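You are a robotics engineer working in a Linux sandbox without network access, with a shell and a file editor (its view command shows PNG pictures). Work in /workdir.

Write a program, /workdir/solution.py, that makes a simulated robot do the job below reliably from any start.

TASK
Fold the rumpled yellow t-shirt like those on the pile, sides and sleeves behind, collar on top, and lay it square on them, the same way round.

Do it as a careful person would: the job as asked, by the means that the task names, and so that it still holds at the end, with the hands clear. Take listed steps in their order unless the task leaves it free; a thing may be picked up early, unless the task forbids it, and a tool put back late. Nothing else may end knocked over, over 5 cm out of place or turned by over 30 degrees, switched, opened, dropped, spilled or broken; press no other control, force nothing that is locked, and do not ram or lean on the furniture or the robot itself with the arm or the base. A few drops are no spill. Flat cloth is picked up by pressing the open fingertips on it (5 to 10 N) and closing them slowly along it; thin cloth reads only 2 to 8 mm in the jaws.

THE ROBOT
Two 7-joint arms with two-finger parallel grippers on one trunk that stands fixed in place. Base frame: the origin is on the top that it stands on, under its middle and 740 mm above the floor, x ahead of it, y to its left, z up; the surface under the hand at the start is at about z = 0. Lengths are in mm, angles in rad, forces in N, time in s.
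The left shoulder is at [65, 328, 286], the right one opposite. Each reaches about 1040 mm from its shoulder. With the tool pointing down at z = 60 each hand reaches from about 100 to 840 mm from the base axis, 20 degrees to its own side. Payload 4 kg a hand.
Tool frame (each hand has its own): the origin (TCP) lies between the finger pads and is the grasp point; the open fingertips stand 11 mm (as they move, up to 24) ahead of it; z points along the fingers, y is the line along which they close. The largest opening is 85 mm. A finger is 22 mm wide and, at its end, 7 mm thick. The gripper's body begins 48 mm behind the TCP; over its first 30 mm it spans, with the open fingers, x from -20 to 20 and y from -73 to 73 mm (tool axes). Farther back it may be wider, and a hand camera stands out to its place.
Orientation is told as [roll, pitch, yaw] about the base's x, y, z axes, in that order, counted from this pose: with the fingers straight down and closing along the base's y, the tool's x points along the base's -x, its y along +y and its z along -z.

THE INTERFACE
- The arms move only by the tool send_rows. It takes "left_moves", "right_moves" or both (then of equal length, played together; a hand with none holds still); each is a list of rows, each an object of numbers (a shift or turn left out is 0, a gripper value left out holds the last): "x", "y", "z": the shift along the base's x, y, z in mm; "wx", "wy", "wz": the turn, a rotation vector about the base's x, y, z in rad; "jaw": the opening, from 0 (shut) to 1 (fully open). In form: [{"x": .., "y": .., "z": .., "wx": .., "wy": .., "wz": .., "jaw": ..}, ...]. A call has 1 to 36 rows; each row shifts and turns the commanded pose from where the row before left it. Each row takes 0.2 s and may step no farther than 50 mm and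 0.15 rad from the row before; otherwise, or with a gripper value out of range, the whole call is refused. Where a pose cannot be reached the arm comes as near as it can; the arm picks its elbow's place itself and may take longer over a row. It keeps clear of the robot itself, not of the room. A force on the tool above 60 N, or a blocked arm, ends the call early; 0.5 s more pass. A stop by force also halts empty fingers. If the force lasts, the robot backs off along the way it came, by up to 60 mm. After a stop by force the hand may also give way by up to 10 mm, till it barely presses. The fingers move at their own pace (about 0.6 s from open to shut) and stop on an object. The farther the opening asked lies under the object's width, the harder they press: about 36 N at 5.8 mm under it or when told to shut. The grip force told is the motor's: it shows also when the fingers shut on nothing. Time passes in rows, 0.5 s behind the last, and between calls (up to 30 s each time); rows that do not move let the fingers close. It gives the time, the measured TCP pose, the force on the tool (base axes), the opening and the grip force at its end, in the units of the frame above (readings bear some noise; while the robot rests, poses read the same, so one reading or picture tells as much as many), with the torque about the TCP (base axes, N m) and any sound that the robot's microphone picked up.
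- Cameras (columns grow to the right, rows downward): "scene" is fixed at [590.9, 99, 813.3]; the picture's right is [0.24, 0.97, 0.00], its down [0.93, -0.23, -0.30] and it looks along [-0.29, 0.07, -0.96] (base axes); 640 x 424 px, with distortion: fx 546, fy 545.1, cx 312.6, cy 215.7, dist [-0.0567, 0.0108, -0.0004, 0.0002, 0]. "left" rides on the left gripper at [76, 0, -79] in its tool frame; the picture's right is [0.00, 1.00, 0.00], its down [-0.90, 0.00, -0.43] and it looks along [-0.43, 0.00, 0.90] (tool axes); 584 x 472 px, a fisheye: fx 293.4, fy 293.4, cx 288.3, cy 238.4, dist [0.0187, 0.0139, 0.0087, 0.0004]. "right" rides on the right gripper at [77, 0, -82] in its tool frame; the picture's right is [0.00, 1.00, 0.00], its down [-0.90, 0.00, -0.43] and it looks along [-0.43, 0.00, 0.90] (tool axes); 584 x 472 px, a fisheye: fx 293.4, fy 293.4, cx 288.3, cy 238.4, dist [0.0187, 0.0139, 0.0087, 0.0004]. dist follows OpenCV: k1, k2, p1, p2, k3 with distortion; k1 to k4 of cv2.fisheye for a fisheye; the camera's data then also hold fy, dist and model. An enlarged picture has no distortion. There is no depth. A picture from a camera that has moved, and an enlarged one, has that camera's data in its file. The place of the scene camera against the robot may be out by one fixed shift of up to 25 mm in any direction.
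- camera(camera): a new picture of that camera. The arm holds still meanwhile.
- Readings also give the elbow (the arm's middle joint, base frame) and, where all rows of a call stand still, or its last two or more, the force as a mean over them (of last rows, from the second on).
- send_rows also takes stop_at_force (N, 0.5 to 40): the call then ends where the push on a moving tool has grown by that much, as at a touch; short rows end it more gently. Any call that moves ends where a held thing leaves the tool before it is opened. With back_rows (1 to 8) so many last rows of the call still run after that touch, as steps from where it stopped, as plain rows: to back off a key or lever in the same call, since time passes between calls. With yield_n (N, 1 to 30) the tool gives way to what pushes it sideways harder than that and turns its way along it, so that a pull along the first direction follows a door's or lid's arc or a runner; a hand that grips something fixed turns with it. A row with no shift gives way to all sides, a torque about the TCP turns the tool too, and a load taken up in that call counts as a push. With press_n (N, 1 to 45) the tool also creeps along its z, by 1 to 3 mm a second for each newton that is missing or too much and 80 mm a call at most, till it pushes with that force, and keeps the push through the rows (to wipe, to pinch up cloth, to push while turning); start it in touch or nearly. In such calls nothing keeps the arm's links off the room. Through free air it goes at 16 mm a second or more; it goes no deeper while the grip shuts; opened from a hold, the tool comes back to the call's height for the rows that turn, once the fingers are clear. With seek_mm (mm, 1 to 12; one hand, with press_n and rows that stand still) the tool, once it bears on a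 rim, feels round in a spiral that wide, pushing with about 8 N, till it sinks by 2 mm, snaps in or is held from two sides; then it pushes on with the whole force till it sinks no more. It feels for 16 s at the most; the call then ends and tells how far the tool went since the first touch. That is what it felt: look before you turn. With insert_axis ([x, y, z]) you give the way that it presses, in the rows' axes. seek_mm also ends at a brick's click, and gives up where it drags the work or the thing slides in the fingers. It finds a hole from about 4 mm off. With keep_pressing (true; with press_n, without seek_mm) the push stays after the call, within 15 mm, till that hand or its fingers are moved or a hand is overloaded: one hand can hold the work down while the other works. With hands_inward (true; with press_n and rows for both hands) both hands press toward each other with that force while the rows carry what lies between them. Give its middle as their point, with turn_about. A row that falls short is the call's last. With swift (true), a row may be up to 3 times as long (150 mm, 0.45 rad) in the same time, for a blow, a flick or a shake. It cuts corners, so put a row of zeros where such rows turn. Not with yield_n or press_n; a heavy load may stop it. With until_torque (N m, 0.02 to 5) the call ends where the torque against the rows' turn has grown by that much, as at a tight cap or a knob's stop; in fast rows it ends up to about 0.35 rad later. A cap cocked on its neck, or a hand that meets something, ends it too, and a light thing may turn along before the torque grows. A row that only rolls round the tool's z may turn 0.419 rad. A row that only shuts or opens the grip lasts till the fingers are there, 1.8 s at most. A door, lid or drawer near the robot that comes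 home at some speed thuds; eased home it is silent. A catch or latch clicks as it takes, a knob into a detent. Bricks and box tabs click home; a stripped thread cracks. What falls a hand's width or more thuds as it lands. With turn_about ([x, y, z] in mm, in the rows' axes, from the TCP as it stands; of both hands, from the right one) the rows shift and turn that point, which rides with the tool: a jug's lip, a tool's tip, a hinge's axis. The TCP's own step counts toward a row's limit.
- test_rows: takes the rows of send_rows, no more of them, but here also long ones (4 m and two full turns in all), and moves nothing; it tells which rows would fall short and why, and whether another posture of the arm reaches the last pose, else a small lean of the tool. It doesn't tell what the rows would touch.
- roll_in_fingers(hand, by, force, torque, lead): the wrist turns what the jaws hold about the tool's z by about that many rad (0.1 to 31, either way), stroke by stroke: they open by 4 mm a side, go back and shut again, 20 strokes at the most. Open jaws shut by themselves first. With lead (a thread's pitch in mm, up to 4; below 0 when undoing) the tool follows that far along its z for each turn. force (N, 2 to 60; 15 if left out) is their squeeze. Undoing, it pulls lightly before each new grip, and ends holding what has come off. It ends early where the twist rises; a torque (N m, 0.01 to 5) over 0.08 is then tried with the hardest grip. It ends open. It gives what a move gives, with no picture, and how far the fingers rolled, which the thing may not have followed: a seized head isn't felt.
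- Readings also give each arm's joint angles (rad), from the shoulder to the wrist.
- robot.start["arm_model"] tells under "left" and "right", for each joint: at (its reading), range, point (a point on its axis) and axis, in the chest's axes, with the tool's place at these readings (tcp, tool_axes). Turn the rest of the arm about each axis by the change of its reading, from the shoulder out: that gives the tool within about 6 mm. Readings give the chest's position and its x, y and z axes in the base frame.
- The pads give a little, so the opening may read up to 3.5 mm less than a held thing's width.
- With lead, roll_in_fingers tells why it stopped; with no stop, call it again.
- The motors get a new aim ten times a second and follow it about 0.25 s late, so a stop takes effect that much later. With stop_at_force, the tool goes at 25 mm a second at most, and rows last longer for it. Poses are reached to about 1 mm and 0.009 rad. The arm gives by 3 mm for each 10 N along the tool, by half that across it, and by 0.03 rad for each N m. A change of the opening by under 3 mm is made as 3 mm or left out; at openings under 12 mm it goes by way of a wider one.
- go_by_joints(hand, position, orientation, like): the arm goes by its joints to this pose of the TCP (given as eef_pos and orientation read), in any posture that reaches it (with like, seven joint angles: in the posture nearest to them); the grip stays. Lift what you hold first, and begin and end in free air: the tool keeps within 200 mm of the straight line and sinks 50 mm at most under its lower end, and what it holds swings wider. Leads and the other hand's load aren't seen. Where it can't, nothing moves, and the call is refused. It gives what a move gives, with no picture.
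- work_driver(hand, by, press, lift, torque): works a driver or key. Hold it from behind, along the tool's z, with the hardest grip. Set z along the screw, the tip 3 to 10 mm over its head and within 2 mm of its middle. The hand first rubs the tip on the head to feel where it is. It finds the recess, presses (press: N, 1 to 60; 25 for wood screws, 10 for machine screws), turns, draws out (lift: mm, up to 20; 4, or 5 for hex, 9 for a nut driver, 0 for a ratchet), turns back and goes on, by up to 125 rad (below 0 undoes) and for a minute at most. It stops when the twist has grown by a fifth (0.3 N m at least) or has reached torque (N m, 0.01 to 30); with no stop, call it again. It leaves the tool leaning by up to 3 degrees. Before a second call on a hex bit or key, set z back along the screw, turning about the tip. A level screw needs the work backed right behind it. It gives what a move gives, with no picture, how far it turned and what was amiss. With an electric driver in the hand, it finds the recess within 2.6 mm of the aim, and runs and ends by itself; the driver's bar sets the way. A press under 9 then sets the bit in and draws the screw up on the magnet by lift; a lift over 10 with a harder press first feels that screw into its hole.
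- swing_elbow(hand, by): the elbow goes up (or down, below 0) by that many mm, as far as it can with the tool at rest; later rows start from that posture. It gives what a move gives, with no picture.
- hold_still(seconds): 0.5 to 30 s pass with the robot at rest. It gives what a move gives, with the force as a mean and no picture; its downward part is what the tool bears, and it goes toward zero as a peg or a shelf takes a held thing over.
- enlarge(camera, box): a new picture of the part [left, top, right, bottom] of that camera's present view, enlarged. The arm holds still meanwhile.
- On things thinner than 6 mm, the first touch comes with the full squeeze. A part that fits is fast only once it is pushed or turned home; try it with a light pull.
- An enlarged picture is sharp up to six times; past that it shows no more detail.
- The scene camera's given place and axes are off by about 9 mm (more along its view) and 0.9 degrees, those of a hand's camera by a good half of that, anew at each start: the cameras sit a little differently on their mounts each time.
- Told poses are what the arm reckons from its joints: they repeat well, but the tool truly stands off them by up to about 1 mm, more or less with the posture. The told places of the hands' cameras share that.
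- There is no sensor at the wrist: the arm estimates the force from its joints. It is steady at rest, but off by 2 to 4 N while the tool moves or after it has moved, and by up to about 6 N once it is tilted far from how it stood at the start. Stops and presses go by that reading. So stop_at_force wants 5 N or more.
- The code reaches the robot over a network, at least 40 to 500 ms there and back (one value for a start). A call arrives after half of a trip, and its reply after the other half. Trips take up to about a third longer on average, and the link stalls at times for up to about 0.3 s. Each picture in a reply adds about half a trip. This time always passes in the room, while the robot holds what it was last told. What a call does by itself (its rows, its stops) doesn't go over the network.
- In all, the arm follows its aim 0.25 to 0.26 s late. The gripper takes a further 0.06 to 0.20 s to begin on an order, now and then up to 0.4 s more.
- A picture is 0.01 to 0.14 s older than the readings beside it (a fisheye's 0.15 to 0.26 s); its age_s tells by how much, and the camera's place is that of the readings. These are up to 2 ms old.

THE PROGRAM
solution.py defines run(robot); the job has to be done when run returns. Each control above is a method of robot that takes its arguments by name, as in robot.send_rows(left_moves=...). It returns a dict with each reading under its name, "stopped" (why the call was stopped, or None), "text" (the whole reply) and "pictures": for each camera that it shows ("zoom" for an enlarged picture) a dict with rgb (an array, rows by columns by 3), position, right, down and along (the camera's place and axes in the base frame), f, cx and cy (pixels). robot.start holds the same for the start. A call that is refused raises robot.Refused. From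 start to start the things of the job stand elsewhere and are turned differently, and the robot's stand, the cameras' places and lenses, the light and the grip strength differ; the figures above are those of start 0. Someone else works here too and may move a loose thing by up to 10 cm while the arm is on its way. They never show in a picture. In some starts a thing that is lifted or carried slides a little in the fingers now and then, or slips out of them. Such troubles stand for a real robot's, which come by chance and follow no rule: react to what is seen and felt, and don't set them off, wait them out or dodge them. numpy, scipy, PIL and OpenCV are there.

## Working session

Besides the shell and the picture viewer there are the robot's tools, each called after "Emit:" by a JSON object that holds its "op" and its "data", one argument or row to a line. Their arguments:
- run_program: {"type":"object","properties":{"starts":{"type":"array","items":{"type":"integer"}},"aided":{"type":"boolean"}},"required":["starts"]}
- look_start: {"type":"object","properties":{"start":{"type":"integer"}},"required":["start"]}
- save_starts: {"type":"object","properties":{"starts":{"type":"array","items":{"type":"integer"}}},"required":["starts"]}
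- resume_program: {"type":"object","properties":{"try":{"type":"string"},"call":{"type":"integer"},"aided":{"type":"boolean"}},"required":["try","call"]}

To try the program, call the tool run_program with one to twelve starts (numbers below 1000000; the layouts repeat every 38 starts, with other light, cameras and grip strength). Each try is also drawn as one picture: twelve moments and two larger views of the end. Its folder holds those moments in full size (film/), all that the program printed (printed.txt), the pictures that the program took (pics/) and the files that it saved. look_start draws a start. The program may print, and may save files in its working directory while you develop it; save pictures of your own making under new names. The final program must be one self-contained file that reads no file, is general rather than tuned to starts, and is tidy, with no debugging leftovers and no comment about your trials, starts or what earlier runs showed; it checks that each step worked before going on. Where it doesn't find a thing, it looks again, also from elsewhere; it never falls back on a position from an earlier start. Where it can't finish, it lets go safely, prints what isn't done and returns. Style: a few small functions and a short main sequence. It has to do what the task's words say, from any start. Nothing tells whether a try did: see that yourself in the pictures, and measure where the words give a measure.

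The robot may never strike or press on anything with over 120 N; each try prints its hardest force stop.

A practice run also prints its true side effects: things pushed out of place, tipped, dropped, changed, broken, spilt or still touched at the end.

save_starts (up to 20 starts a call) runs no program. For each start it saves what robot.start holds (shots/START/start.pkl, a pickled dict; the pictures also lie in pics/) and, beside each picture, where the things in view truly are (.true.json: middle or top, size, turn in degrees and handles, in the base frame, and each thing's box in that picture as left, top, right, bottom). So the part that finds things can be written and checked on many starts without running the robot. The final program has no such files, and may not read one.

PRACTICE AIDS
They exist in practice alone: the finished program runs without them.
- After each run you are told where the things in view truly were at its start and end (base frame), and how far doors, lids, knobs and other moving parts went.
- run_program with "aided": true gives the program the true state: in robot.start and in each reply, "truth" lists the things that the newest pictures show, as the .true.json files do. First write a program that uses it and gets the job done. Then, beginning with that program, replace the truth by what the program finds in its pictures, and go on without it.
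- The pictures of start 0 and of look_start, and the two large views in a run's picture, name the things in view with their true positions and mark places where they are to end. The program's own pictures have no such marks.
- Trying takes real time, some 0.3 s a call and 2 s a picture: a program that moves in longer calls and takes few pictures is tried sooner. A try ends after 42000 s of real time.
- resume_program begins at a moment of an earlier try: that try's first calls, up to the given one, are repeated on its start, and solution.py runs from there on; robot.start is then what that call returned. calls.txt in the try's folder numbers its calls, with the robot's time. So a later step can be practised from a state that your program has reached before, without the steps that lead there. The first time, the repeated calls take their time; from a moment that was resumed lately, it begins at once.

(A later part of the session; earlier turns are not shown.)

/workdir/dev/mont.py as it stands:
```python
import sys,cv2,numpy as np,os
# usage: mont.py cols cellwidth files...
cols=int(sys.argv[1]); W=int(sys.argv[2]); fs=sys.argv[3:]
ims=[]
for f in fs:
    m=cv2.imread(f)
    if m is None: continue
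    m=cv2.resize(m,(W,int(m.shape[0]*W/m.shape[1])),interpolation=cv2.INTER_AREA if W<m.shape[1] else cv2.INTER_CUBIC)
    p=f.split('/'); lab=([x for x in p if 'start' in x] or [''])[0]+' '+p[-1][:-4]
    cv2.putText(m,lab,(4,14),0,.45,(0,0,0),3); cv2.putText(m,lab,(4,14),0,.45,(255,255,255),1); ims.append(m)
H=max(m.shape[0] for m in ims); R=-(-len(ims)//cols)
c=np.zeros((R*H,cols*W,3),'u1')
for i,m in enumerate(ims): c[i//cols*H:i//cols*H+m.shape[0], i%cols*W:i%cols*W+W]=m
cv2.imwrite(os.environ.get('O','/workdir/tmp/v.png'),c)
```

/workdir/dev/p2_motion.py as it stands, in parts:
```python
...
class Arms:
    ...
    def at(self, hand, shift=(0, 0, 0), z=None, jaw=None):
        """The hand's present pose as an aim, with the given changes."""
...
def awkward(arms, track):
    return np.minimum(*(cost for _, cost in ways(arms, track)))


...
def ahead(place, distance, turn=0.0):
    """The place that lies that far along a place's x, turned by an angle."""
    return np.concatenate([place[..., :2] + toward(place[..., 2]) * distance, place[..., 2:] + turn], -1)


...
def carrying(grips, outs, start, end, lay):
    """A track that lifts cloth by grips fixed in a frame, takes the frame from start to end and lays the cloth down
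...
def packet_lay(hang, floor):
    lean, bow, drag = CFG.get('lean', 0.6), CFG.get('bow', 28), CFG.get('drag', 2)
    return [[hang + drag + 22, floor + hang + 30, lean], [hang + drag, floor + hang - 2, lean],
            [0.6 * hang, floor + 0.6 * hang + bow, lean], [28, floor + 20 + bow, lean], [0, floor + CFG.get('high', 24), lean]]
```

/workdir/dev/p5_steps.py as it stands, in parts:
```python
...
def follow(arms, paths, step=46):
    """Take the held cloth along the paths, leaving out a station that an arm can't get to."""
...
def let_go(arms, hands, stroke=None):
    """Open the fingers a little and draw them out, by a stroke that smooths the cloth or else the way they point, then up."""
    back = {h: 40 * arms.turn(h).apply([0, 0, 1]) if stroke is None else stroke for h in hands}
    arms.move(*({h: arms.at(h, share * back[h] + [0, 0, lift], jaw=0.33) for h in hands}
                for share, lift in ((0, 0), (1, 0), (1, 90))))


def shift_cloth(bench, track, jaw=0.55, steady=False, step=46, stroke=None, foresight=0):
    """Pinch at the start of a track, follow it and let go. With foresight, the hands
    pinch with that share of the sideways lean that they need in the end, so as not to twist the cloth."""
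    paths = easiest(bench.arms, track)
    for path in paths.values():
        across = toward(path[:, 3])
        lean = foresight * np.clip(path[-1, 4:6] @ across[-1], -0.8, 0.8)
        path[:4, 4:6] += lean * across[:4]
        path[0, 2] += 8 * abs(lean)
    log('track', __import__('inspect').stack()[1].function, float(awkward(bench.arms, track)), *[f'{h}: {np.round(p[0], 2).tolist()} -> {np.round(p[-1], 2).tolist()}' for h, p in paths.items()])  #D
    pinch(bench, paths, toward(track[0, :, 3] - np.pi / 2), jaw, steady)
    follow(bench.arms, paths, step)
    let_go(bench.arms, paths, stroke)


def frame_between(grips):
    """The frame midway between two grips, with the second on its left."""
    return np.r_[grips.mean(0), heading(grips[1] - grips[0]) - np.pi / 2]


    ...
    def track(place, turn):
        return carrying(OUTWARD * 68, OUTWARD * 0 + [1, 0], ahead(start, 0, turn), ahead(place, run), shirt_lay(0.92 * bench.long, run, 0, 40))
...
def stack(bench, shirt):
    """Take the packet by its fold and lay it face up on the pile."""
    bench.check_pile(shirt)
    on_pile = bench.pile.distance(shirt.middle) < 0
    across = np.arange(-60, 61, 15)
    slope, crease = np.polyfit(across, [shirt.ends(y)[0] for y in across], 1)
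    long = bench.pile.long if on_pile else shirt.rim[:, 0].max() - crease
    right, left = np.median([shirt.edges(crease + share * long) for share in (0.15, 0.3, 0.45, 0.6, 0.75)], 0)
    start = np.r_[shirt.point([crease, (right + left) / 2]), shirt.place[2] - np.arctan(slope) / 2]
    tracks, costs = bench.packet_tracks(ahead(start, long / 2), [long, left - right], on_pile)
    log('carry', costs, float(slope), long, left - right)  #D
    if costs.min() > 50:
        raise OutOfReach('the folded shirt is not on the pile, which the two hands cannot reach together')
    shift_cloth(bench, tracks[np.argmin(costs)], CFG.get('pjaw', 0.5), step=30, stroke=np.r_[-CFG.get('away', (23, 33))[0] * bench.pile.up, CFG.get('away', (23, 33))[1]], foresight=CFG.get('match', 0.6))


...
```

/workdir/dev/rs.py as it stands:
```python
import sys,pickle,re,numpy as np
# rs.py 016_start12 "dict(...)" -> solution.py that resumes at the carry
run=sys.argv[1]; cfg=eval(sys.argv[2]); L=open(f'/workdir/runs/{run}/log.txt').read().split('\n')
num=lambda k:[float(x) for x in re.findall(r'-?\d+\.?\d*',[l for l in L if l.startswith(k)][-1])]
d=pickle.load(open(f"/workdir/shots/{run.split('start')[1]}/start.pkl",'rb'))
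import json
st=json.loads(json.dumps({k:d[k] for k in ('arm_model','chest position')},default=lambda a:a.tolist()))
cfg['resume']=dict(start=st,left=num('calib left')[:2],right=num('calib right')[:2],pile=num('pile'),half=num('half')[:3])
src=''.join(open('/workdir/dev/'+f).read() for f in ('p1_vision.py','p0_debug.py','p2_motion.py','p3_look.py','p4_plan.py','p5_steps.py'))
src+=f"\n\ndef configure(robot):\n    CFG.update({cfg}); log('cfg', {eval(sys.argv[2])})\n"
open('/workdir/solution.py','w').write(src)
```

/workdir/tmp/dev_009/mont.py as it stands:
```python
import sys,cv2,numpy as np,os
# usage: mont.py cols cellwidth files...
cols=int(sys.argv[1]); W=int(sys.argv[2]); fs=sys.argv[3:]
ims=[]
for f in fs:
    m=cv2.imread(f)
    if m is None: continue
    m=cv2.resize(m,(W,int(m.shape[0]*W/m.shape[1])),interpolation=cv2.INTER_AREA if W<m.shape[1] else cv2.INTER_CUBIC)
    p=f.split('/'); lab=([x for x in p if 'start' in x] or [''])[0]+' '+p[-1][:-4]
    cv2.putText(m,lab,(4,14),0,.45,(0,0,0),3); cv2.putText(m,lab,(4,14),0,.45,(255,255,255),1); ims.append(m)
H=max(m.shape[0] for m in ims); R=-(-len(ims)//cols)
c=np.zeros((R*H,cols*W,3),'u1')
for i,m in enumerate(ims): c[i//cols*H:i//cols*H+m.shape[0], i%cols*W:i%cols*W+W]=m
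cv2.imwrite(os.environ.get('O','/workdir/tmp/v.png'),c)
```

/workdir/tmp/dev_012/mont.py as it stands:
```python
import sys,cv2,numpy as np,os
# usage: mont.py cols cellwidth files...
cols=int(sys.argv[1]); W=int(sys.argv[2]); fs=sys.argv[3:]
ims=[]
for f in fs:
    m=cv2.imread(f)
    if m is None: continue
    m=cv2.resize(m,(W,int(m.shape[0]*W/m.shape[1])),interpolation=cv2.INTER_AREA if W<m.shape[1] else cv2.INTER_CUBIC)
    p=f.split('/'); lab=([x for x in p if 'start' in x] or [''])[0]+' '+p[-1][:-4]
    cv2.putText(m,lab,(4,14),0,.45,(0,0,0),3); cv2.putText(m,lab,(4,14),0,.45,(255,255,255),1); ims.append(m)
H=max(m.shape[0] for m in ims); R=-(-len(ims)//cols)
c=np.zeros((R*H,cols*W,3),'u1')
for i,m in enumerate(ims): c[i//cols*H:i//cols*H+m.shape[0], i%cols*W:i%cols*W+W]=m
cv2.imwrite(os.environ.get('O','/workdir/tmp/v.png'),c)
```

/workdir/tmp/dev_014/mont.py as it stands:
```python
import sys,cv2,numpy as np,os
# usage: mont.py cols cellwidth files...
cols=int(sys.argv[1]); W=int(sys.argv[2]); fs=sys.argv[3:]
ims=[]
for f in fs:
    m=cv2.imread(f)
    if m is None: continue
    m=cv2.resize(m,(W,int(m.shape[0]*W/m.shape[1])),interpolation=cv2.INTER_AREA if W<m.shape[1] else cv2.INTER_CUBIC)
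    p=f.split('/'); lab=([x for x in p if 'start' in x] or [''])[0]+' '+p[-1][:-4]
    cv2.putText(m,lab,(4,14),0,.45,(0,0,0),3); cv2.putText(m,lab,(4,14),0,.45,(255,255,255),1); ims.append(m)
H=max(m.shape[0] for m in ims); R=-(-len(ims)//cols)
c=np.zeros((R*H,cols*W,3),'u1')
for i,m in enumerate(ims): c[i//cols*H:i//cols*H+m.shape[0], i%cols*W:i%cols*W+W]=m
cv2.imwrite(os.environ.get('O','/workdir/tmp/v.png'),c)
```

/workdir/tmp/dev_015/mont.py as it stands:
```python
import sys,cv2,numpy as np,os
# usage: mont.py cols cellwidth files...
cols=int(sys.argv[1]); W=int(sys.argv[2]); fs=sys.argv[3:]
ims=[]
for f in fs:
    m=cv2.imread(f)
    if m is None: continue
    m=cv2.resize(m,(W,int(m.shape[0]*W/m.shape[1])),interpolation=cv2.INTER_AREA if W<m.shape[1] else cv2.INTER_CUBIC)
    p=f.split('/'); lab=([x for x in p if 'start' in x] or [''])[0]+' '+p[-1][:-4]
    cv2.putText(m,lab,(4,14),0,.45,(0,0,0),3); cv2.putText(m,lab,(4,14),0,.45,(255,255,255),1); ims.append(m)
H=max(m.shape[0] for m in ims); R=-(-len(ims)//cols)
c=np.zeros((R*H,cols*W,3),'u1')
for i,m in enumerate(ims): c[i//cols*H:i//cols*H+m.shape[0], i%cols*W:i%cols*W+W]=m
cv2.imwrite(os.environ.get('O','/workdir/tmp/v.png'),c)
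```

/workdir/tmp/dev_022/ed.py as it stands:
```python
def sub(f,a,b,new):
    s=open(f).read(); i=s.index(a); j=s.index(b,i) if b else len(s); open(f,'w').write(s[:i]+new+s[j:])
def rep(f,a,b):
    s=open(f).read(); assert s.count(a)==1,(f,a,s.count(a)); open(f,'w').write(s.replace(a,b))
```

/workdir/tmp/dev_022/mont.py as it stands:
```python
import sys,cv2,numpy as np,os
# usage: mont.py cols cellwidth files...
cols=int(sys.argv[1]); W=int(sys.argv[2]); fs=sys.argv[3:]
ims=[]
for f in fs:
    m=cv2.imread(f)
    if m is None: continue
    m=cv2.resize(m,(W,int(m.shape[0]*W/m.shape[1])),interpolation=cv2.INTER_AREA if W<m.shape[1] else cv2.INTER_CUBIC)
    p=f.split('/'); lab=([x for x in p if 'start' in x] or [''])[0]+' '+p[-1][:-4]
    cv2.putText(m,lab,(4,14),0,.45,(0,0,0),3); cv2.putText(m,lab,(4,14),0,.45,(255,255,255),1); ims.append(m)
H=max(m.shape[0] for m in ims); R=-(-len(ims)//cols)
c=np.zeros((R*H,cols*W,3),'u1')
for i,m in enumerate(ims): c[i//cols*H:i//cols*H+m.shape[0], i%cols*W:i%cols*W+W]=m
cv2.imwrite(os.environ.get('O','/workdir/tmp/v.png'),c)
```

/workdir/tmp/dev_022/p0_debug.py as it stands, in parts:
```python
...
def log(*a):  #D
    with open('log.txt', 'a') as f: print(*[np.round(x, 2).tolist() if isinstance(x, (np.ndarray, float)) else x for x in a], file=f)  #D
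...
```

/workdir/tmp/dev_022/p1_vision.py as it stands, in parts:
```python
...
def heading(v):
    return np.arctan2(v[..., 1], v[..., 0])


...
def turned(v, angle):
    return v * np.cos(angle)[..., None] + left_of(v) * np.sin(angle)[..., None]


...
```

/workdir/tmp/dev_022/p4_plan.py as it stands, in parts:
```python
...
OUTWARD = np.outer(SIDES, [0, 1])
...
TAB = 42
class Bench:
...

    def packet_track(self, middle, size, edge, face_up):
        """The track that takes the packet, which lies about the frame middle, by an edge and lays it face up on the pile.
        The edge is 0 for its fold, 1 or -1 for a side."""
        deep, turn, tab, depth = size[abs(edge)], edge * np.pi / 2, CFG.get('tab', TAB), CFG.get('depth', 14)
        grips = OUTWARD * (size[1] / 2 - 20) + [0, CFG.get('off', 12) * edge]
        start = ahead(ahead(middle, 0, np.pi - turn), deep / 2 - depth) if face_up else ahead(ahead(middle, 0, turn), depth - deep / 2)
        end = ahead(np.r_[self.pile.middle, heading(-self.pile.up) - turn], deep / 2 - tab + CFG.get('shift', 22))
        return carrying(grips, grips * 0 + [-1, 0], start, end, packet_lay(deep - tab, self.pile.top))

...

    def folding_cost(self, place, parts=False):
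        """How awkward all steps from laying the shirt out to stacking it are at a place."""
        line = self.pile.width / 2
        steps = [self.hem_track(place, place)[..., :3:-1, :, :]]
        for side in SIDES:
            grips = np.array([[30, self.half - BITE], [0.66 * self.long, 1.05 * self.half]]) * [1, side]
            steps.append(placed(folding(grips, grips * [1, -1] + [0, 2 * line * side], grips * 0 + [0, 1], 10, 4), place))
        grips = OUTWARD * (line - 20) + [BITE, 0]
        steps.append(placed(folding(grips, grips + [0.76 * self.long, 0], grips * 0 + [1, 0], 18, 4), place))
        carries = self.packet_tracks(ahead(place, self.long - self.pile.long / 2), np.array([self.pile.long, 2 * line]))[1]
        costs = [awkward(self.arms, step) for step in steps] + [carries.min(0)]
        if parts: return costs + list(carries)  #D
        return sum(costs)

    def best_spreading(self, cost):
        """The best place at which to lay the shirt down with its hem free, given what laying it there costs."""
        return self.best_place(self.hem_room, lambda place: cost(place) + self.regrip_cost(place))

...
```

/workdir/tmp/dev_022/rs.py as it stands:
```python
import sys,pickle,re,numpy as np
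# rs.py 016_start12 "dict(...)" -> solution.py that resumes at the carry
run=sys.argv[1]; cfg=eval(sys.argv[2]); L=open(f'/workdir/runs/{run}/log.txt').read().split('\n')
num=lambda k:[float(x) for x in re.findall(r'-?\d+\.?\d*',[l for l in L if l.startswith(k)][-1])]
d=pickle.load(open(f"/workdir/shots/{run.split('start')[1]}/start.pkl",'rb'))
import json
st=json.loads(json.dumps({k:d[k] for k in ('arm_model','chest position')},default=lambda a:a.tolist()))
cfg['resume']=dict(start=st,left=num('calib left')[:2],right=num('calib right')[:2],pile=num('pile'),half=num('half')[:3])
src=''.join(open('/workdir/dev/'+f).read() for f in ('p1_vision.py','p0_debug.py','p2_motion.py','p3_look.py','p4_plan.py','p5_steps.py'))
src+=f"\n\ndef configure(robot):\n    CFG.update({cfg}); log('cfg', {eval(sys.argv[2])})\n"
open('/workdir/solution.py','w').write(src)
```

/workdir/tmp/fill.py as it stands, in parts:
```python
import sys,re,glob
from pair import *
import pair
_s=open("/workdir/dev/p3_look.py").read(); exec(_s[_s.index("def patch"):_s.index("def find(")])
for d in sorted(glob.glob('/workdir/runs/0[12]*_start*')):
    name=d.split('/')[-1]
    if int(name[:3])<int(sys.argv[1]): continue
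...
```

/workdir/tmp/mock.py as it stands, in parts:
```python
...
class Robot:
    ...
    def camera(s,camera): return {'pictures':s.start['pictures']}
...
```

View /workdir/tmp/v.png

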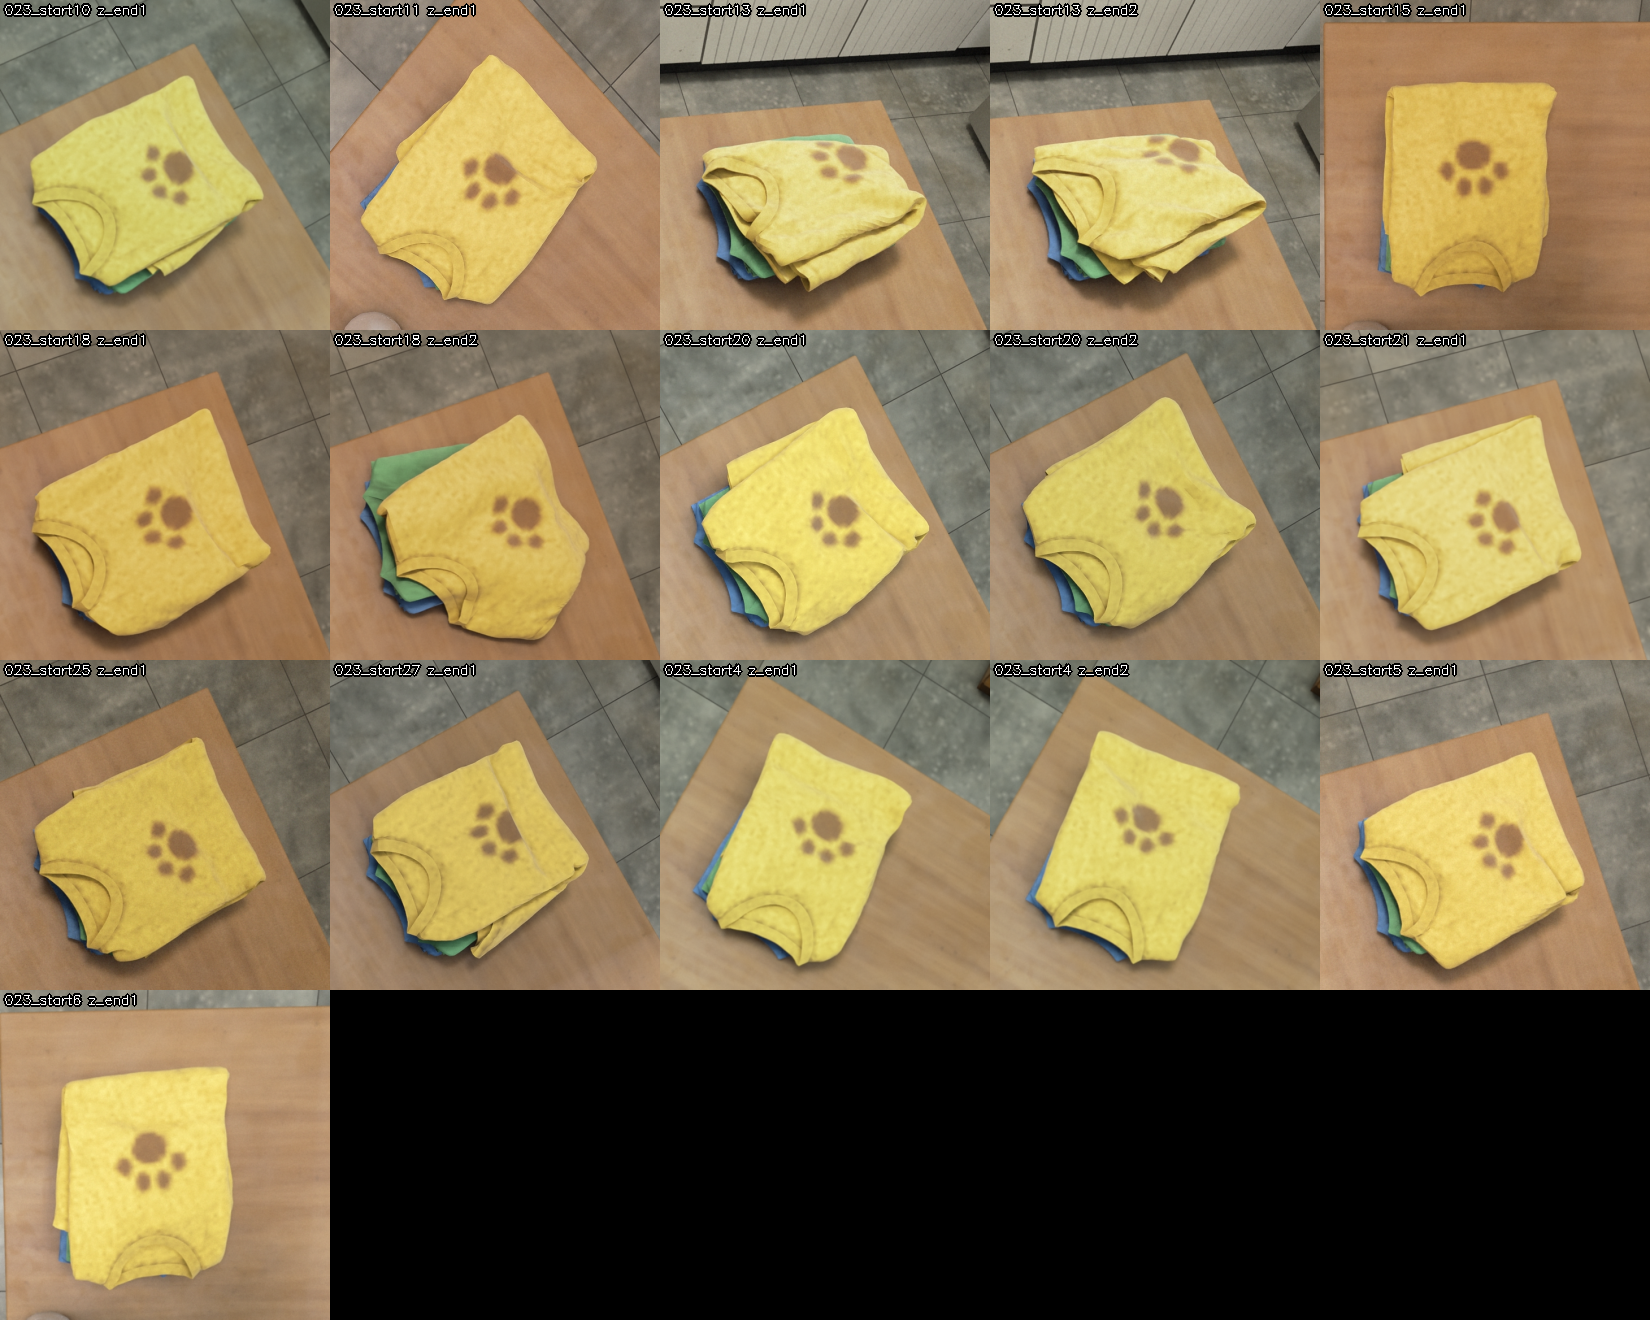

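```bash
cd /workdir/runs; for s in 5 11 27 21 10 6 25 15 18 20; do echo "== $s"; grep -E "^(neck|flat|edges|packet|carry|track stack|end|pile)" 023_start$s/log.txt | cut -c1-330; done
```

```text
== 5
pile [544.82, 341.25] 181.2 221.28 40.0 137.49
pile [545.07, 341.89] 181.7 221.0 40.0 137.6
flat [242.54, 199.74, -37.86] [-156.01, 156.88] [1.97, 357.27] 391.54
edges [[-80.0, 154.0], [-88.0, 160.0], [-92.0, 155.0], [-92.0, 156.0], [-88.0, 158.0], [-113.0, 181.0], [131.0, 171.0]] [0.45, 354.42] -112.76 184.91
edges [[-81.0, 72.0], [-88.0, 80.0], [-91.0, 84.0], [-92.0, 86.0], [-88.0, 84.0], [-113.0, 83.0], [0.0, 0.0]] [1.77, 367.33] -112.56 86.72
packet [-0.4, -95.42] [237.53, 98.31] [[2.0, 212.0], [0.0, 214.0], [2.0, 234.0]]
pile [544.88, 341.11] 181.77 220.93 40.0 137.12
carry [4.66, 89.6, 121.27] -0.0 237.21 185.94
track stack 4.66 right: [292.93, 65.33, 7.74, 1.71, -0.05, 0.34, 0.0] -> [567.49, 220.54, 64.0, 1.62, -0.3, 0.56, 0.0] left: [382.08, 180.87, 5.49, 4.06, 0.04, 0.05, 0.0] -> [666.8, 327.48, 64.0, 3.96, -0.29, 0.41, 0.0]
end [-82.67, 111.43] [-123.24, 100.15] loose 7.97 fill 0.9
== 11
pile [288.31, 376.53] 184.31 222.86 44.0 -178.75
pile [288.51, 376.55] 184.44 223.25 44.0 -178.75
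flat [130.27, 0.34, -10.66] [-156.12, 157.76] [2.31, 385.57] 411.33
edges [[-65.0, 115.0], [-75.0, 150.0], [-83.0, 157.0], [-90.0, 154.0], [-88.0, 157.0], [-90.0, 188.0], [-90.0, 208.0]] [0.44, 386.71] -91.08 210.37
edges [[-83.0, 74.0], [-75.0, 80.0], [-83.0, 91.0], [-89.0, 91.0], [-90.0, 90.0], [-91.0, 87.0], [-91.0, 94.0]] [2.42, 388.83] -92.7 94.15
packet [-3.4, -99.39] [230.92, 95.35] [[-3.0, 211.0], [0.0, 210.0], [4.0, 220.0]]
pile [288.81, 376.88] 182.95 222.46 44.0 -177.8
carry [2.15, 98.91, 128.23] 0.05 231.38 185.97
track stack 2.15 right: [268.82, -101.2, 7.22, 1.74, -0.05, 0.27, 0.0] -> [387.24, 307.62, 68.0, 2.01, -0.43, 0.31, 0.0] left: [301.96, 40.96, 5.0, 4.48, 0.0, 0.0, 0.0] -> [381.63, 453.49, 68.0, 4.75, -0.6, -0.02, 0.0]
end [-90.99, 100.06] [-119.33, 113.82] loose 7.2 fill 0.91
== 27
pile [686.45, 204.91] 183.93 221.01 36.0 135.83
pile [686.0, 205.0] 182.78 221.55 36.0 135.0
neck [432.4, 14.55]
flat [185.17, 22.37, -18.91] [-156.84, 156.48] [0.27, 416.15] 433.56
edges [[-70.0, 130.0], [-71.0, 161.0], [-82.0, 156.0], [-88.0, 154.0], [-89.0, 149.0], [-90.0, 202.0], [-88.0, 187.0]] [6.01, 424.59] -91.73 202.57
edges [[-68.0, 86.0], [-72.0, 93.0], [-83.0, 95.0], [-88.0, 92.0], [-88.0, 88.0], [-90.0, 86.0], [-89.0, 81.0]] [4.38, 422.21] -92.61 95.03
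packet [-0.18, -95.8] [219.67, 92.08] [[1.0, 210.0], [-0.0, 205.0], [4.0, 207.0]]
pile [686.32, 205.72] 182.31 222.51 36.0 135.86
carry [4.03, 95.8, 126.07] 0.02 218.74 182.16
track stack 4.03 right: [371.15, -116.92, 7.59, 1.61, -0.01, 0.32, 0.0] -> [700.94, 92.47, 60.0, 1.2, -0.12, 0.62, 0.0] left: [420.76, 16.31, 6.73, 4.36, 0.08, 0.2, 0.0] -> [799.95, 194.48, 60.0, 3.94, 0.21, 0.3, 0.0]
end [-96.09, 103.22] [-116.04, 108.65] loose 6.73 fill 0.84
== 21
pile [682.57, 414.44] 187.22 228.13 40.0 137.6
pile [683.4, 415.34] 185.88 225.93 40.0 138.01
neck [439.15, 0.46]
flat [164.31, 11.16, 27.94] [-159.67, 158.71] [3.01, 425.18] 442.33
edges [[-87.0, 120.0], [-87.0, 156.0], [-91.0, 158.0], [-90.0, 159.0], [-87.0, 157.0], [-84.0, 174.0], [-94.0, 168.0]] [8.72, 430.98] -97.73 189.64
edges [[-88.0, 61.0], [-87.0, 75.0], [-91.0, 87.0], [-90.0, 91.0], [-88.0, 87.0], [-85.0, 87.0], [-96.0, 84.0]] [9.1, 432.59] -98.29 90.61
packet [-0.77, -100.33] [223.47, 94.14] [[4.0, 206.0], [-0.0, 208.0], [1.0, 214.0]]
pile [682.87, 414.04] 187.34 226.2 40.0 137.49
carry [6.02, 79.1, 97.81] -0.03 222.84 180.21
track stack 6.02 right: [401.78, 55.37, 8.84, 2.49, -0.38, 0.29, 0.0] -> [702.89, 300.59, 64.0, 1.23, 0.09, 0.93, 0.0] left: [332.16, 177.08, 6.97, 5.23, -0.12, 0.21, 0.0] -> [797.63, 403.94, 64.0, 3.97, 0.1, 0.46, 0.0]
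end [-81.16, 96.98] [-115.19, 111.83] loose 5.54 fill 0.86
== 10
pile [827.01, 276.23] 187.08 226.86 36.0 137.86
pile [826.59, 275.17] 186.9 226.06 36.0 137.12
neck [432.61, 0.63]
flat [195.27, 8.65, -17.58] [-160.75, 159.65] [0.28, 420.15] 434.08
edges [[-73.0, 153.0], [-78.0, 158.0], [-85.0, 159.0], [-92.0, 161.0], [-89.0, 194.0], [-88.0, 191.0], [-89.0, 175.0]] [1.89, 423.06] -92.39 194.1
edges [[-73.0, 81.0], [-79.0, 85.0], [-85.0, 92.0], [-92.0, 93.0], [-91.0, 89.0], [-91.0, 86.0], [-91.0, 85.0]] [3.06, 425.83] -92.64 93.73
packet [0.0, -97.34] [229.89, 94.43] [[5.0, 217.0], [0.0, 219.0], [6.0, 220.0]]
pile [827.9, 276.77] 185.56 227.73 36.0 138.18
carry [9.93, 140.57, 166.87] -0.0 227.77 180.31
track stack 9.93 right: [377.76, -124.72, 8.84, 1.66, -0.04, 0.48, 0.0] -> [851.09, 161.89, 60.0, 1.24, 0.42, 0.94, 0.0] left: [420.53, 8.91, 8.16, 4.4, 0.12, 0.38, 0.0] -> [944.65, 266.45, 60.0, 3.98, 0.63, 0.32, 0.0]
end [-99.67, 93.41] [-120.76, 114.17] loose 7.18 fill 0.87
== 6
pile [291.67, 395.94] 183.45 221.91 40.0 -132.27
pile [292.15, 395.86] 182.64 222.18 40.0 -132.27
pile [291.85, 396.22] 181.95 222.1 40.0 -132.4
neck [427.74, 6.58]
flat [203.31, -18.41, 22.07] [-155.38, 155.42] [0.65, 412.51] 428.52
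edges [[-80.0, 143.0], [-80.0, 157.0], [-88.0, 155.0], [-86.0, 153.0], [-85.0, 203.0], [-87.0, 230.0], [-86.0, 154.0]] [2.63, 417.61] -88.02 229.55
edges [[-80.0, 83.0], [-80.0, 88.0], [-87.0, 92.0], [-87.0, 91.0], [-85.0, 92.0], [-87.0, 90.0], [-88.0, 88.0]] [2.53, 418.83] -88.47 93.22
packet [-0.85, -93.25] [226.22, 94.32] [[6.0, 219.0], [0.0, 213.0], [-0.0, 209.0]]
pile [291.75, 395.92] 181.95 221.52 40.0 -132.4
carry [4.28, 130.97, 137.3] -0.05 224.92 182.57
track stack 4.28 right: [431.36, -1.48, 6.33, 2.0, -0.07, 0.15, 0.0] -> [406.74, 416.14, 64.0, 2.4, -0.01, 0.4, 0.0] left: [372.46, 128.35, 5.0, 5.14, -0.0, 0.0, 0.0] -> [301.45, 512.27, 64.0, 5.54, -0.4, -0.44, 0.0]
end [-87.32, 97.97] [-111.04, 119.52] loose 7.14 fill 0.9
== 25
pile [682.81, 273.27] 185.28 223.88 40.0 135.83
pile [682.86, 273.41] 185.34 223.76 40.0 135.88
neck [431.25, 6.05]
flat [165.73, -30.75, 19.54] [-157.98, 158.45] [0.99, 418.02] 434.64
edges [[-71.0, 120.0], [-83.0, 157.0], [-89.0, 159.0], [-92.0, 158.0], [-89.0, 163.0], [-88.0, 212.0], [-87.0, 179.0]] [9.38, 426.96] -92.9 217.52
edges [[-70.0, 77.0], [-84.0, 80.0], [-89.0, 91.0], [-92.0, 95.0], [-89.0, 95.0], [-91.0, 93.0], [-93.0, 91.0]] [12.26, 426.21] -93.54 95.7
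packet [0.0, -97.22] [226.23, 96.52] [[4.0, 214.0], [0.0, 211.0], [3.0, 219.0]]
pile [682.46, 272.98] 186.84 223.8 40.0 135.83
carry [4.53, 67.66, 82.87] -0.01 224.74 187.44
track stack 4.53 right: [401.45, -27.01, 7.96, 2.36, -0.26, 0.26, 0.0] -> [697.35, 155.74, 64.0, 1.2, -0.07, 0.69, 0.0] left: [345.13, 109.25, 6.81, 5.1, -0.09, 0.21, 0.0] -> [800.09, 261.49, 64.0, 3.94, 0.17, 0.36, 0.0]
end [-90.82, 103.84] [-114.99, 109.09] loose 5.39 fill 0.92
== 15
pile [291.09, 399.57] 185.81 222.53 44.0 -134.17
pile [291.26, 399.42] 185.4 222.6 44.0 -134.14
neck [434.51, -2.2]
flat [194.35, -8.23, 16.87] [-159.61, 158.78] [0.38, 422.33] 434.85
edges [[-81.0, 142.0], [-87.0, 159.0], [-90.0, 160.0], [-90.0, 160.0], [-86.0, 187.0], [-88.0, 186.0], [-88.0, 167.0]] [3.54, 425.69] -91.07 188.43
edges [[-83.0, 87.0], [-87.0, 91.0], [-90.0, 94.0], [-90.0, 93.0], [-87.0, 89.0], [-92.0, 85.0], [-93.0, 80.0]] [2.16, 427.64] -93.41 94.2
packet [-0.0, -93.21] [222.7, 94.81] [[3.0, 215.0], [-0.0, 210.0], [3.0, 215.0]]
pile [291.13, 399.46] 185.73 222.47 44.0 -134.14
carry [4.2, 124.84, 133.87] -0.01 221.53 183.62
track stack 4.2 right: [432.94, -12.02, 6.46, 1.9, -0.06, 0.17, 0.0] -> [405.87, 414.58, 68.0, 2.37, -0.03, 0.41, 0.0] left: [385.87, 123.67, 5.0, 5.05, 0.0, -0.0, 0.0] -> [302.81, 514.61, 68.0, 5.51, -0.42, -0.43, 0.0]
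end [-84.62, 91.64] [-116.01, 116.04] loose 6.03 fill 0.93
== 18
pile [469.82, 271.08] 184.51 223.0 44.0 137.49
pile [470.71, 271.74] 184.55 222.17 44.0 138.27
flat [200.18, 127.86, -37.03] [-153.98, 154.95] [0.02, 308.74] 338.44
edges [[-79.0, 130.0], [-85.0, 157.0], [-88.0, 156.0], [-92.0, 153.0], [-90.0, 149.0], [-109.0, 173.0], [0.0, 0.0]] [3.98, 312.18] -113.26 174.18
edges [[-80.0, 79.0], [-85.0, 81.0], [-88.0, 82.0], [-92.0, 86.0], [-90.0, 81.0], [-126.0, 71.0], [0.0, 0.0]] [2.75, 319.15] -128.97 86.02
packet [-0.41, -117.82] [235.36, 100.17] [[4.0, 215.0], [0.0, 221.0], [5.0, 234.0]]
edges [[-82.0, 98.0], [-90.0, 97.0], [-91.0, 95.0], [-74.0, 99.0], [0.0, 0.0], [0.0, 0.0], [0.0, 0.0]] [0.4, 224.64] -92.35 100.87
pile [469.35, 270.76] 182.99 221.29 44.0 136.68
carry [5.83, 105.82, 121.28] 0.0 236.42 187.26
track stack 5.83 right: [227.59, 13.22, 7.07, 1.74, -0.04, 0.25, 0.0] -> [490.29, 149.81, 68.0, 1.61, -0.44, 0.41, 0.0] left: [314.43, 132.16, 5.07, 4.08, 0.01, 0.01, 0.0] -> [591.31, 256.96, 68.0, 3.96, -0.41, 0.41, 0.0]
end [-85.72, 115.6] [-120.37, 109.15] loose 4.85 fill 0.9
carry [6.19, 63.34, 77.22] 0.05 221.29 199.12
track stack 226.69 right: [481.36, 132.22, 7.07, 1.59, -0.0, 0.26, 0.0] -> [480.72, 150.69, 68.0, 1.61, -0.44, 0.41, 0.0] left: [593.48, 245.12, 5.07, 3.93, 0.01, 0.01, 0.0] -> [589.88, 266.46, 68.0, 3.96, -0.41, 0.41, 0.0]
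end [-84.91, 135.68] [-111.8, 102.27] loose 26.32 fill 0.77
== 20
pile [543.26, 202.65] 182.3 224.71 40.0 138.62
pile [543.37, 202.48] 183.31 224.49 40.0 138.47
flat [230.16, 68.03, -39.53] [-157.79, 155.69] [1.58, 353.64] 385.44
edges [[-83.0, 142.0], [-84.0, 163.0], [-91.0, 155.0], [-92.0, 158.0], [-89.0, 159.0], [-94.0, 185.0], [146.0, 196.0]] [4.54, 361.67] -109.87 197.56
edges [[-81.0, 79.0], [-85.0, 85.0], [-91.0, 89.0], [-92.0, 91.0], [-88.0, 89.0], [-96.0, 87.0], [0.0, 66.0]] [5.29, 381.02] -109.82 90.59
packet [-0.45, -117.27] [241.04, 82.88] [[7.0, 231.0], [0.0, 219.0], [4.0, 218.0]]
edges [[-108.0, 80.0], [-107.0, 78.0], [-109.0, 76.0], [-88.0, 75.0], [0.0, 0.0], [0.0, 0.0], [0.0, 0.0]] [-0.0, 221.4] -109.52 80.82
pile [543.42, 202.51] 183.44 224.88 40.0 138.47
carry [3.33, 99.72, 124.41] 0.0 231.64 185.52
track stack 3.33 right: [297.46, -93.24, 6.12, 1.52, 0.01, 0.14, 0.0] -> [566.91, 84.51, 64.0, 1.25, -0.45, 0.4, 0.0] left: [360.22, 38.05, 5.64, 4.27, 0.03, 0.07, 0.0] -> [663.4, 193.44, 64.0, 3.99, -0.18, 0.34, 0.0]
end [-87.35, 113.85] [-116.75, 108.31] loose 5.74 fill 0.87
carry [3.57, 63.28, 75.84] -0.05 224.88 200.02
track stack 184.07 right: [561.29, 62.4, 6.12, 1.27, 0.04, 0.13, 0.0] -> [559.57, 81.33, 64.0, 1.25, -0.45, 0.4, 0.0] left: [664.34, 184.82, 5.65, 4.01, 0.05, 0.06, 0.0] -> [665.67, 201.12, 64.0, 3.99, -0.18, 0.34, 0.0]
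end [-93.41, 101.99] [-113.53, 104.92] loose 7.27 fill 0.9
```

```bash
cd /workdir/runs; ls 023_start27; python3 ../dev/mont.py 5 330 $(for s in 5 27 21 10; do ls 023_start$s/d*_lay_out.png | tail -1; ls 023_start$s/d*_fold_side.png | tail -2; ls 023_start$s/d*_fold_half.png 023_start$s/d*_inspect.png; done)
```

```text
calls.txt
d01_init.png
d02_bench.png
d03_fold_and_stack.png
d04_open_out.png
d05_open_out.png
d06_lay_out.png
d07_fold_side.png
d08_fold_side.png
d09_fold_half.png
d10_inspect.png
film
film.png
log.txt
pics
printed.txt
solution.py
z_end1.png
z_side1.png
```

View /workdir/tmp/v.png

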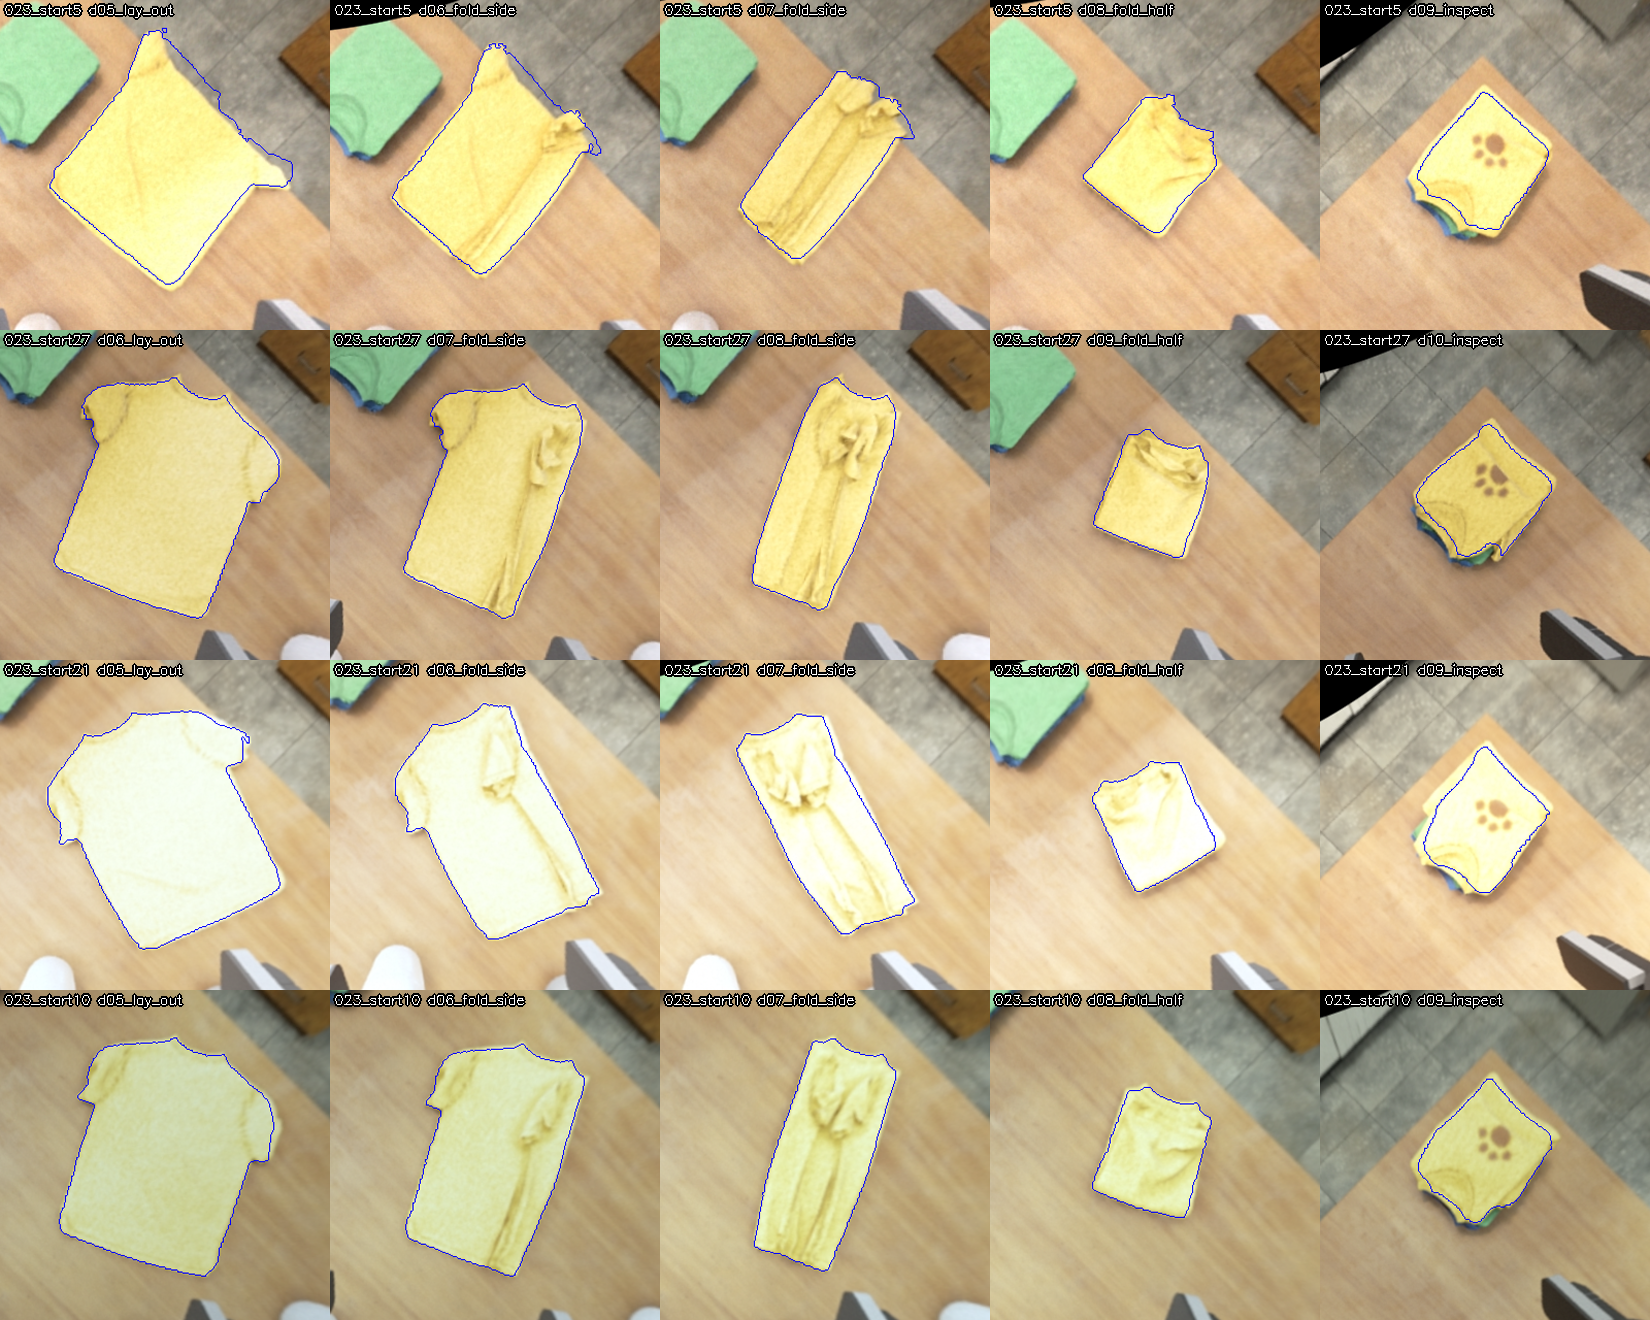

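```bash
cd /workdir/dev; python3 - <<'E'
from ed import *
# side carry out
sub('p4_plan.py',"    def packet_track(self","    def folding_cost",'''    def packet_track(self, fold, size, face_up=False):
        """The track that takes the packet by its fold, at that frame, and lays it face up on the pile."""
        long, width = size
        tab, depth = CFG.get('tab', TAB), CFG.get('depth', 14)
        grips = OUTWARD * (width / 2 - CFG.get('inset', 20))
        end = ahead(np.r_[self.pile.middle, heading(-self.pile.up)], long / 2 - tab + CFG.get('shift', 22))
        return carrying(grips, grips * 0 + [-1, 0], ahead(fold, depth, np.pi * face_up), end, packet_lay(long - tab, self.pile.top))

''')
sub('p4_plan.py',"        carries = self","    def best_spreading",'''        steps.append(self.packet_track(ahead(place, self.long - self.pile.long), (self.pile.long, 2 * line)))
        if parts: return [awkward(self.arms, step) for step in steps]  #D
        return sum(awkward(self.arms, step) for step in steps)

''')
sub('p5_steps.py',"    tracks, costs = bench.packet_tracks","        raise OutOfReach",'''    track = bench.packet_track(start, (long, left - right), on_pile)
    log('carry', float(awkward(bench.arms, track[1:])), float(slope), long, left - right)  #D
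    if awkward(bench.arms, track[1:]) > 50:
''')
rep('p5_steps.py',"shift_cloth(bench, tracks[np.argmin(costs)], ","shift_cloth(bench, track, ")
rep('p5_steps.py',"""    follow(bench.arms, paths, step)
""","""    if CFG.get('probe') and step == 30: return probed(bench, paths, stroke)  #D
    follow(bench.arms, paths, step)
""")
open('p0_debug.py','a').write('''def probe(arms, tag, paths):  #D
    a, b = (arms.at(h)[:3] for h in paths); f = frame_between(np.array([a[:2], b[:2]])); r = arms.robot.camera(camera='scene'); _N[0] += 1  #D
    cv2.imwrite(f'p{_N[0]:02d}_{tag}.png', r['pictures']['scene']['rgb'][..., ::-1]); T = [t for t in r.get('truth', []) if 'yellow' in t['name']]  #D
    if not T: T = [t for t in arms.robot.camera(camera='left').get('truth', []) if 'yellow' in t['name']]  #D
    for t in T: log('probe', tag, 'hands z', a[2], b[2], *[[*turned(np.array(p[:2]) - f[:2], -f[2]).round().astype(int).tolist(), int(p[2])] for p in [*t['own_corners'], t['neck'], t['centre']]])  #D
def probed(bench, paths, stroke):  #D
    arms = bench.arms; probe(arms, 'pinched', paths)  #D
    for tag, i, j in (('lifted', 0, 2), ('over', 1, 5), ('touch', 4, 6), ('mid', 5, 7), ('down', 6, 9)):  #D
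        follow(arms, {h: p[i:j] for h, p in paths.items()}, 30); probe(arms, tag, paths)  #D
    let_go(arms, paths, stroke); probe(arms, 'free', paths)  #D
''')
open('callno.py','w').write('''import sys,re
for run in sys.argv[1:]:
    L=open(f'/workdir/runs/{run}/log.txt').read(); t=re.search(r'let_go\\S* t=(\\S+)',L[L.index('\\nhalf'):]).group(1)
    print(run,t,[l[:60] for l in open(f'/workdir/runs/{run}/calls.txt') if t in l[:40]])
''')
E
python3 callno.py 023_start21 023_start27 023_start10; sed -n 100,104p ../runs/023_start21/calls.txt | cut -c1-150; grep "TRUE fold_half" ../runs/023_start2[17]/log.txt | cut -c1-500; python3 rs.py 023_start21 "dict(probe=1)"
```

```text
023_start21 256.2 ['102 256.2 s send_rows\n']
023_start27 304.2 ['113 304.2 s send_rows\n']
023_start10 234.8 ['93 234.8 s send_rows\n']
100 250.3 s send_rows
101 253.9 s send_rows
102 256.2 s send_rows
103 260.9 s send_rows
104 264.5 s go_by_joints
../runs/023_start21/log.txt:   TRUE fold_half name=yellow t-shirt centre=[436.0, 159.0, 15.0] corners=[[397.0, 41.0, 24.0], [566.0, 114.0, 9.0], [499.0, 285.0, 5.0], [311.0, 193.0, 8.0]] top_z=51.0 own_corners=[[541.0, 181.0, 6.0], [484.0, 207.0, 22.0], [419.0, 206.0, 14.0], [437.0, 127.0, 11.0]] lies_open=0.28 neck=[542.0, 209.0, 2.0]
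../runs/023_start27/log.txt:   TRUE fold_half name=yellow t-shirt centre=[470.0, -80.0, 14.0] corners=[[350.0, -134.0, 14.0], [555.0, -179.0, 7.0], [593.0, -32.0, 9.0], [416.0, 39.0, 15.0]] top_z=54.0 own_corners=[[538.0, -137.0, 25.0], [575.0, -81.0, 18.0], [495.0, -76.0, 21.0], [452.0, -120.0, 18.0]] lies_open=0.27 neck=[577.0, -114.0, 2.0]
```

Emit:
{"op": "resume_program", "data": {
  "try": "023_start21",
  "call": 102,
  "aided": true
}}

```text
start 21: the program ran to its end; ended at 313 s after 31 calls; force stops 0; side effects: none; picture: runs/024_start21/film.png
truly, at the start (base frame, mm): yellow t-shirt middle [405.0, 216.0, 32.0], its own corners (two of the hem, then the upper outer ends) [[357.0, 279.0, 1.0], [405.0, 224.0, 1.0], [351.0, 120.0, 1.0], [438.0, 305.0, 1.0]], the middle of its top edge [434.0, 134.0, 5.0], 20% lying open; folded green t-shirt middle [681.0, 417.0, 31.0], turned 46.0 degrees; folded blue t-shirt middle [679.0, 430.0, 10.0], turned 44.0 degrees
truly, at the end (base frame, mm): yellow t-shirt middle [699.0, 399.0, 54.0], its own corners (two of the hem, then the upper outer ends) [[590.0, 399.0, 49.0], [704.0, 490.0, 53.0], [707.0, 465.0, 59.0], [672.0, 386.0, 51.0]], the middle of its top edge [597.0, 476.0, 43.0], 32% lying open
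```

```bash
cd /workdir/dev; grep -E "^(probe|end|carry|track)" ../runs/024*/log.txt | cut -c1-300; python3 rs.py 023_start27 "dict(probe=1)"
```

```text
carry 6.0 -0.02 221.15 182.18
track stack 6.0 right: [402.5, 55.08, 8.84, 2.49, -0.38, 0.29, 0.0] -> [701.6, 300.43, 64.0, 1.23, 0.09, 0.93, 0.0] left: [332.1, 178.61, 6.97, 5.23, -0.12, 0.21, 0.0] -> [797.67, 405.24, 64.0, 3.97, 0.1, 0.46, 0.0]
probe pinched hands z 12.01 9.49 [168, -36, 6] [134, 25, 23] [77, 48, 13] [52, -30, 11] [185, -10, 2] [68, 0, 13]
probe lifted hands z 260.99 261.83 [28, -79, 95] [18, 60, 113] [6, 51, 167] [13, -27, 178] [-14, -7, 53] [6, 1, 182]
probe over hands z 249.13 248.38 [1, -60, 72] [12, 65, 93] [4, 56, 144] [-2, -25, 160] [-46, -3, 47] [-5, 2, 169]
probe touch hands z 215.7 217.39 [5, -59, 43] [11, 66, 63] [4, 56, 108] [-1, -24, 128] [-47, -4, 14] [-6, 2, 137]
probe mid hands z 176.37 175.27 [-64, -67, 44] [-46, 70, 50] [-27, 54, 61] [-7, -31, 81] [-114, -8, 11] [-27, 1, 104]
probe down hands z 64.78 64.46 [-149, -74, 49] [-125, 70, 53] [-106, 54, 58] [-79, -29, 50] [-196, -13, 43] [-71, 0, 56]
probe free hands z 186.2 186.63 [-172, -73, 49] [-149, 71, 53] [-130, 54, 59] [-103, -28, 51] [-219, -12, 43] [-92, 0, 54]
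end [-87.75, 103.34] [-120.27, 110.57] loose 5.3 fill 0.85
```

Emit:
{"op": "resume_program", "data": {
  "try": "023_start27",
  "call": 113,
  "aided": true
}}

```text
start 27: the program ran to its end; ended at 381 s after 34 calls; force stops 0; side effects: none; picture: runs/025_start27/film.png
truly, at the start (base frame, mm): yellow t-shirt middle [407.0, -65.0, 32.0], its own corners (two of the hem, then the upper outer ends) [[365.0, 3.0, 1.0], [407.0, -57.0, 1.0], [345.0, -156.0, 1.0], [448.0, 21.0, 1.0]], the middle of its top edge [428.0, -149.0, 5.0], 20% lying open; folded green t-shirt middle [681.0, 205.0, 31.0], turned 46.0 degrees; folded blue t-shirt middle [679.0, 218.0, 10.0], turned 44.0 degrees
truly, at the end (base frame, mm): yellow t-shirt middle [700.0, 186.0, 54.0], its own corners (two of the hem, then the upper outer ends) [[576.0, 155.0, 48.0], [680.0, 284.0, 47.0], [683.0, 223.0, 47.0], [648.0, 167.0, 50.0]], the middle of its top edge [620.0, 279.0, 43.0], 30% lying open
```

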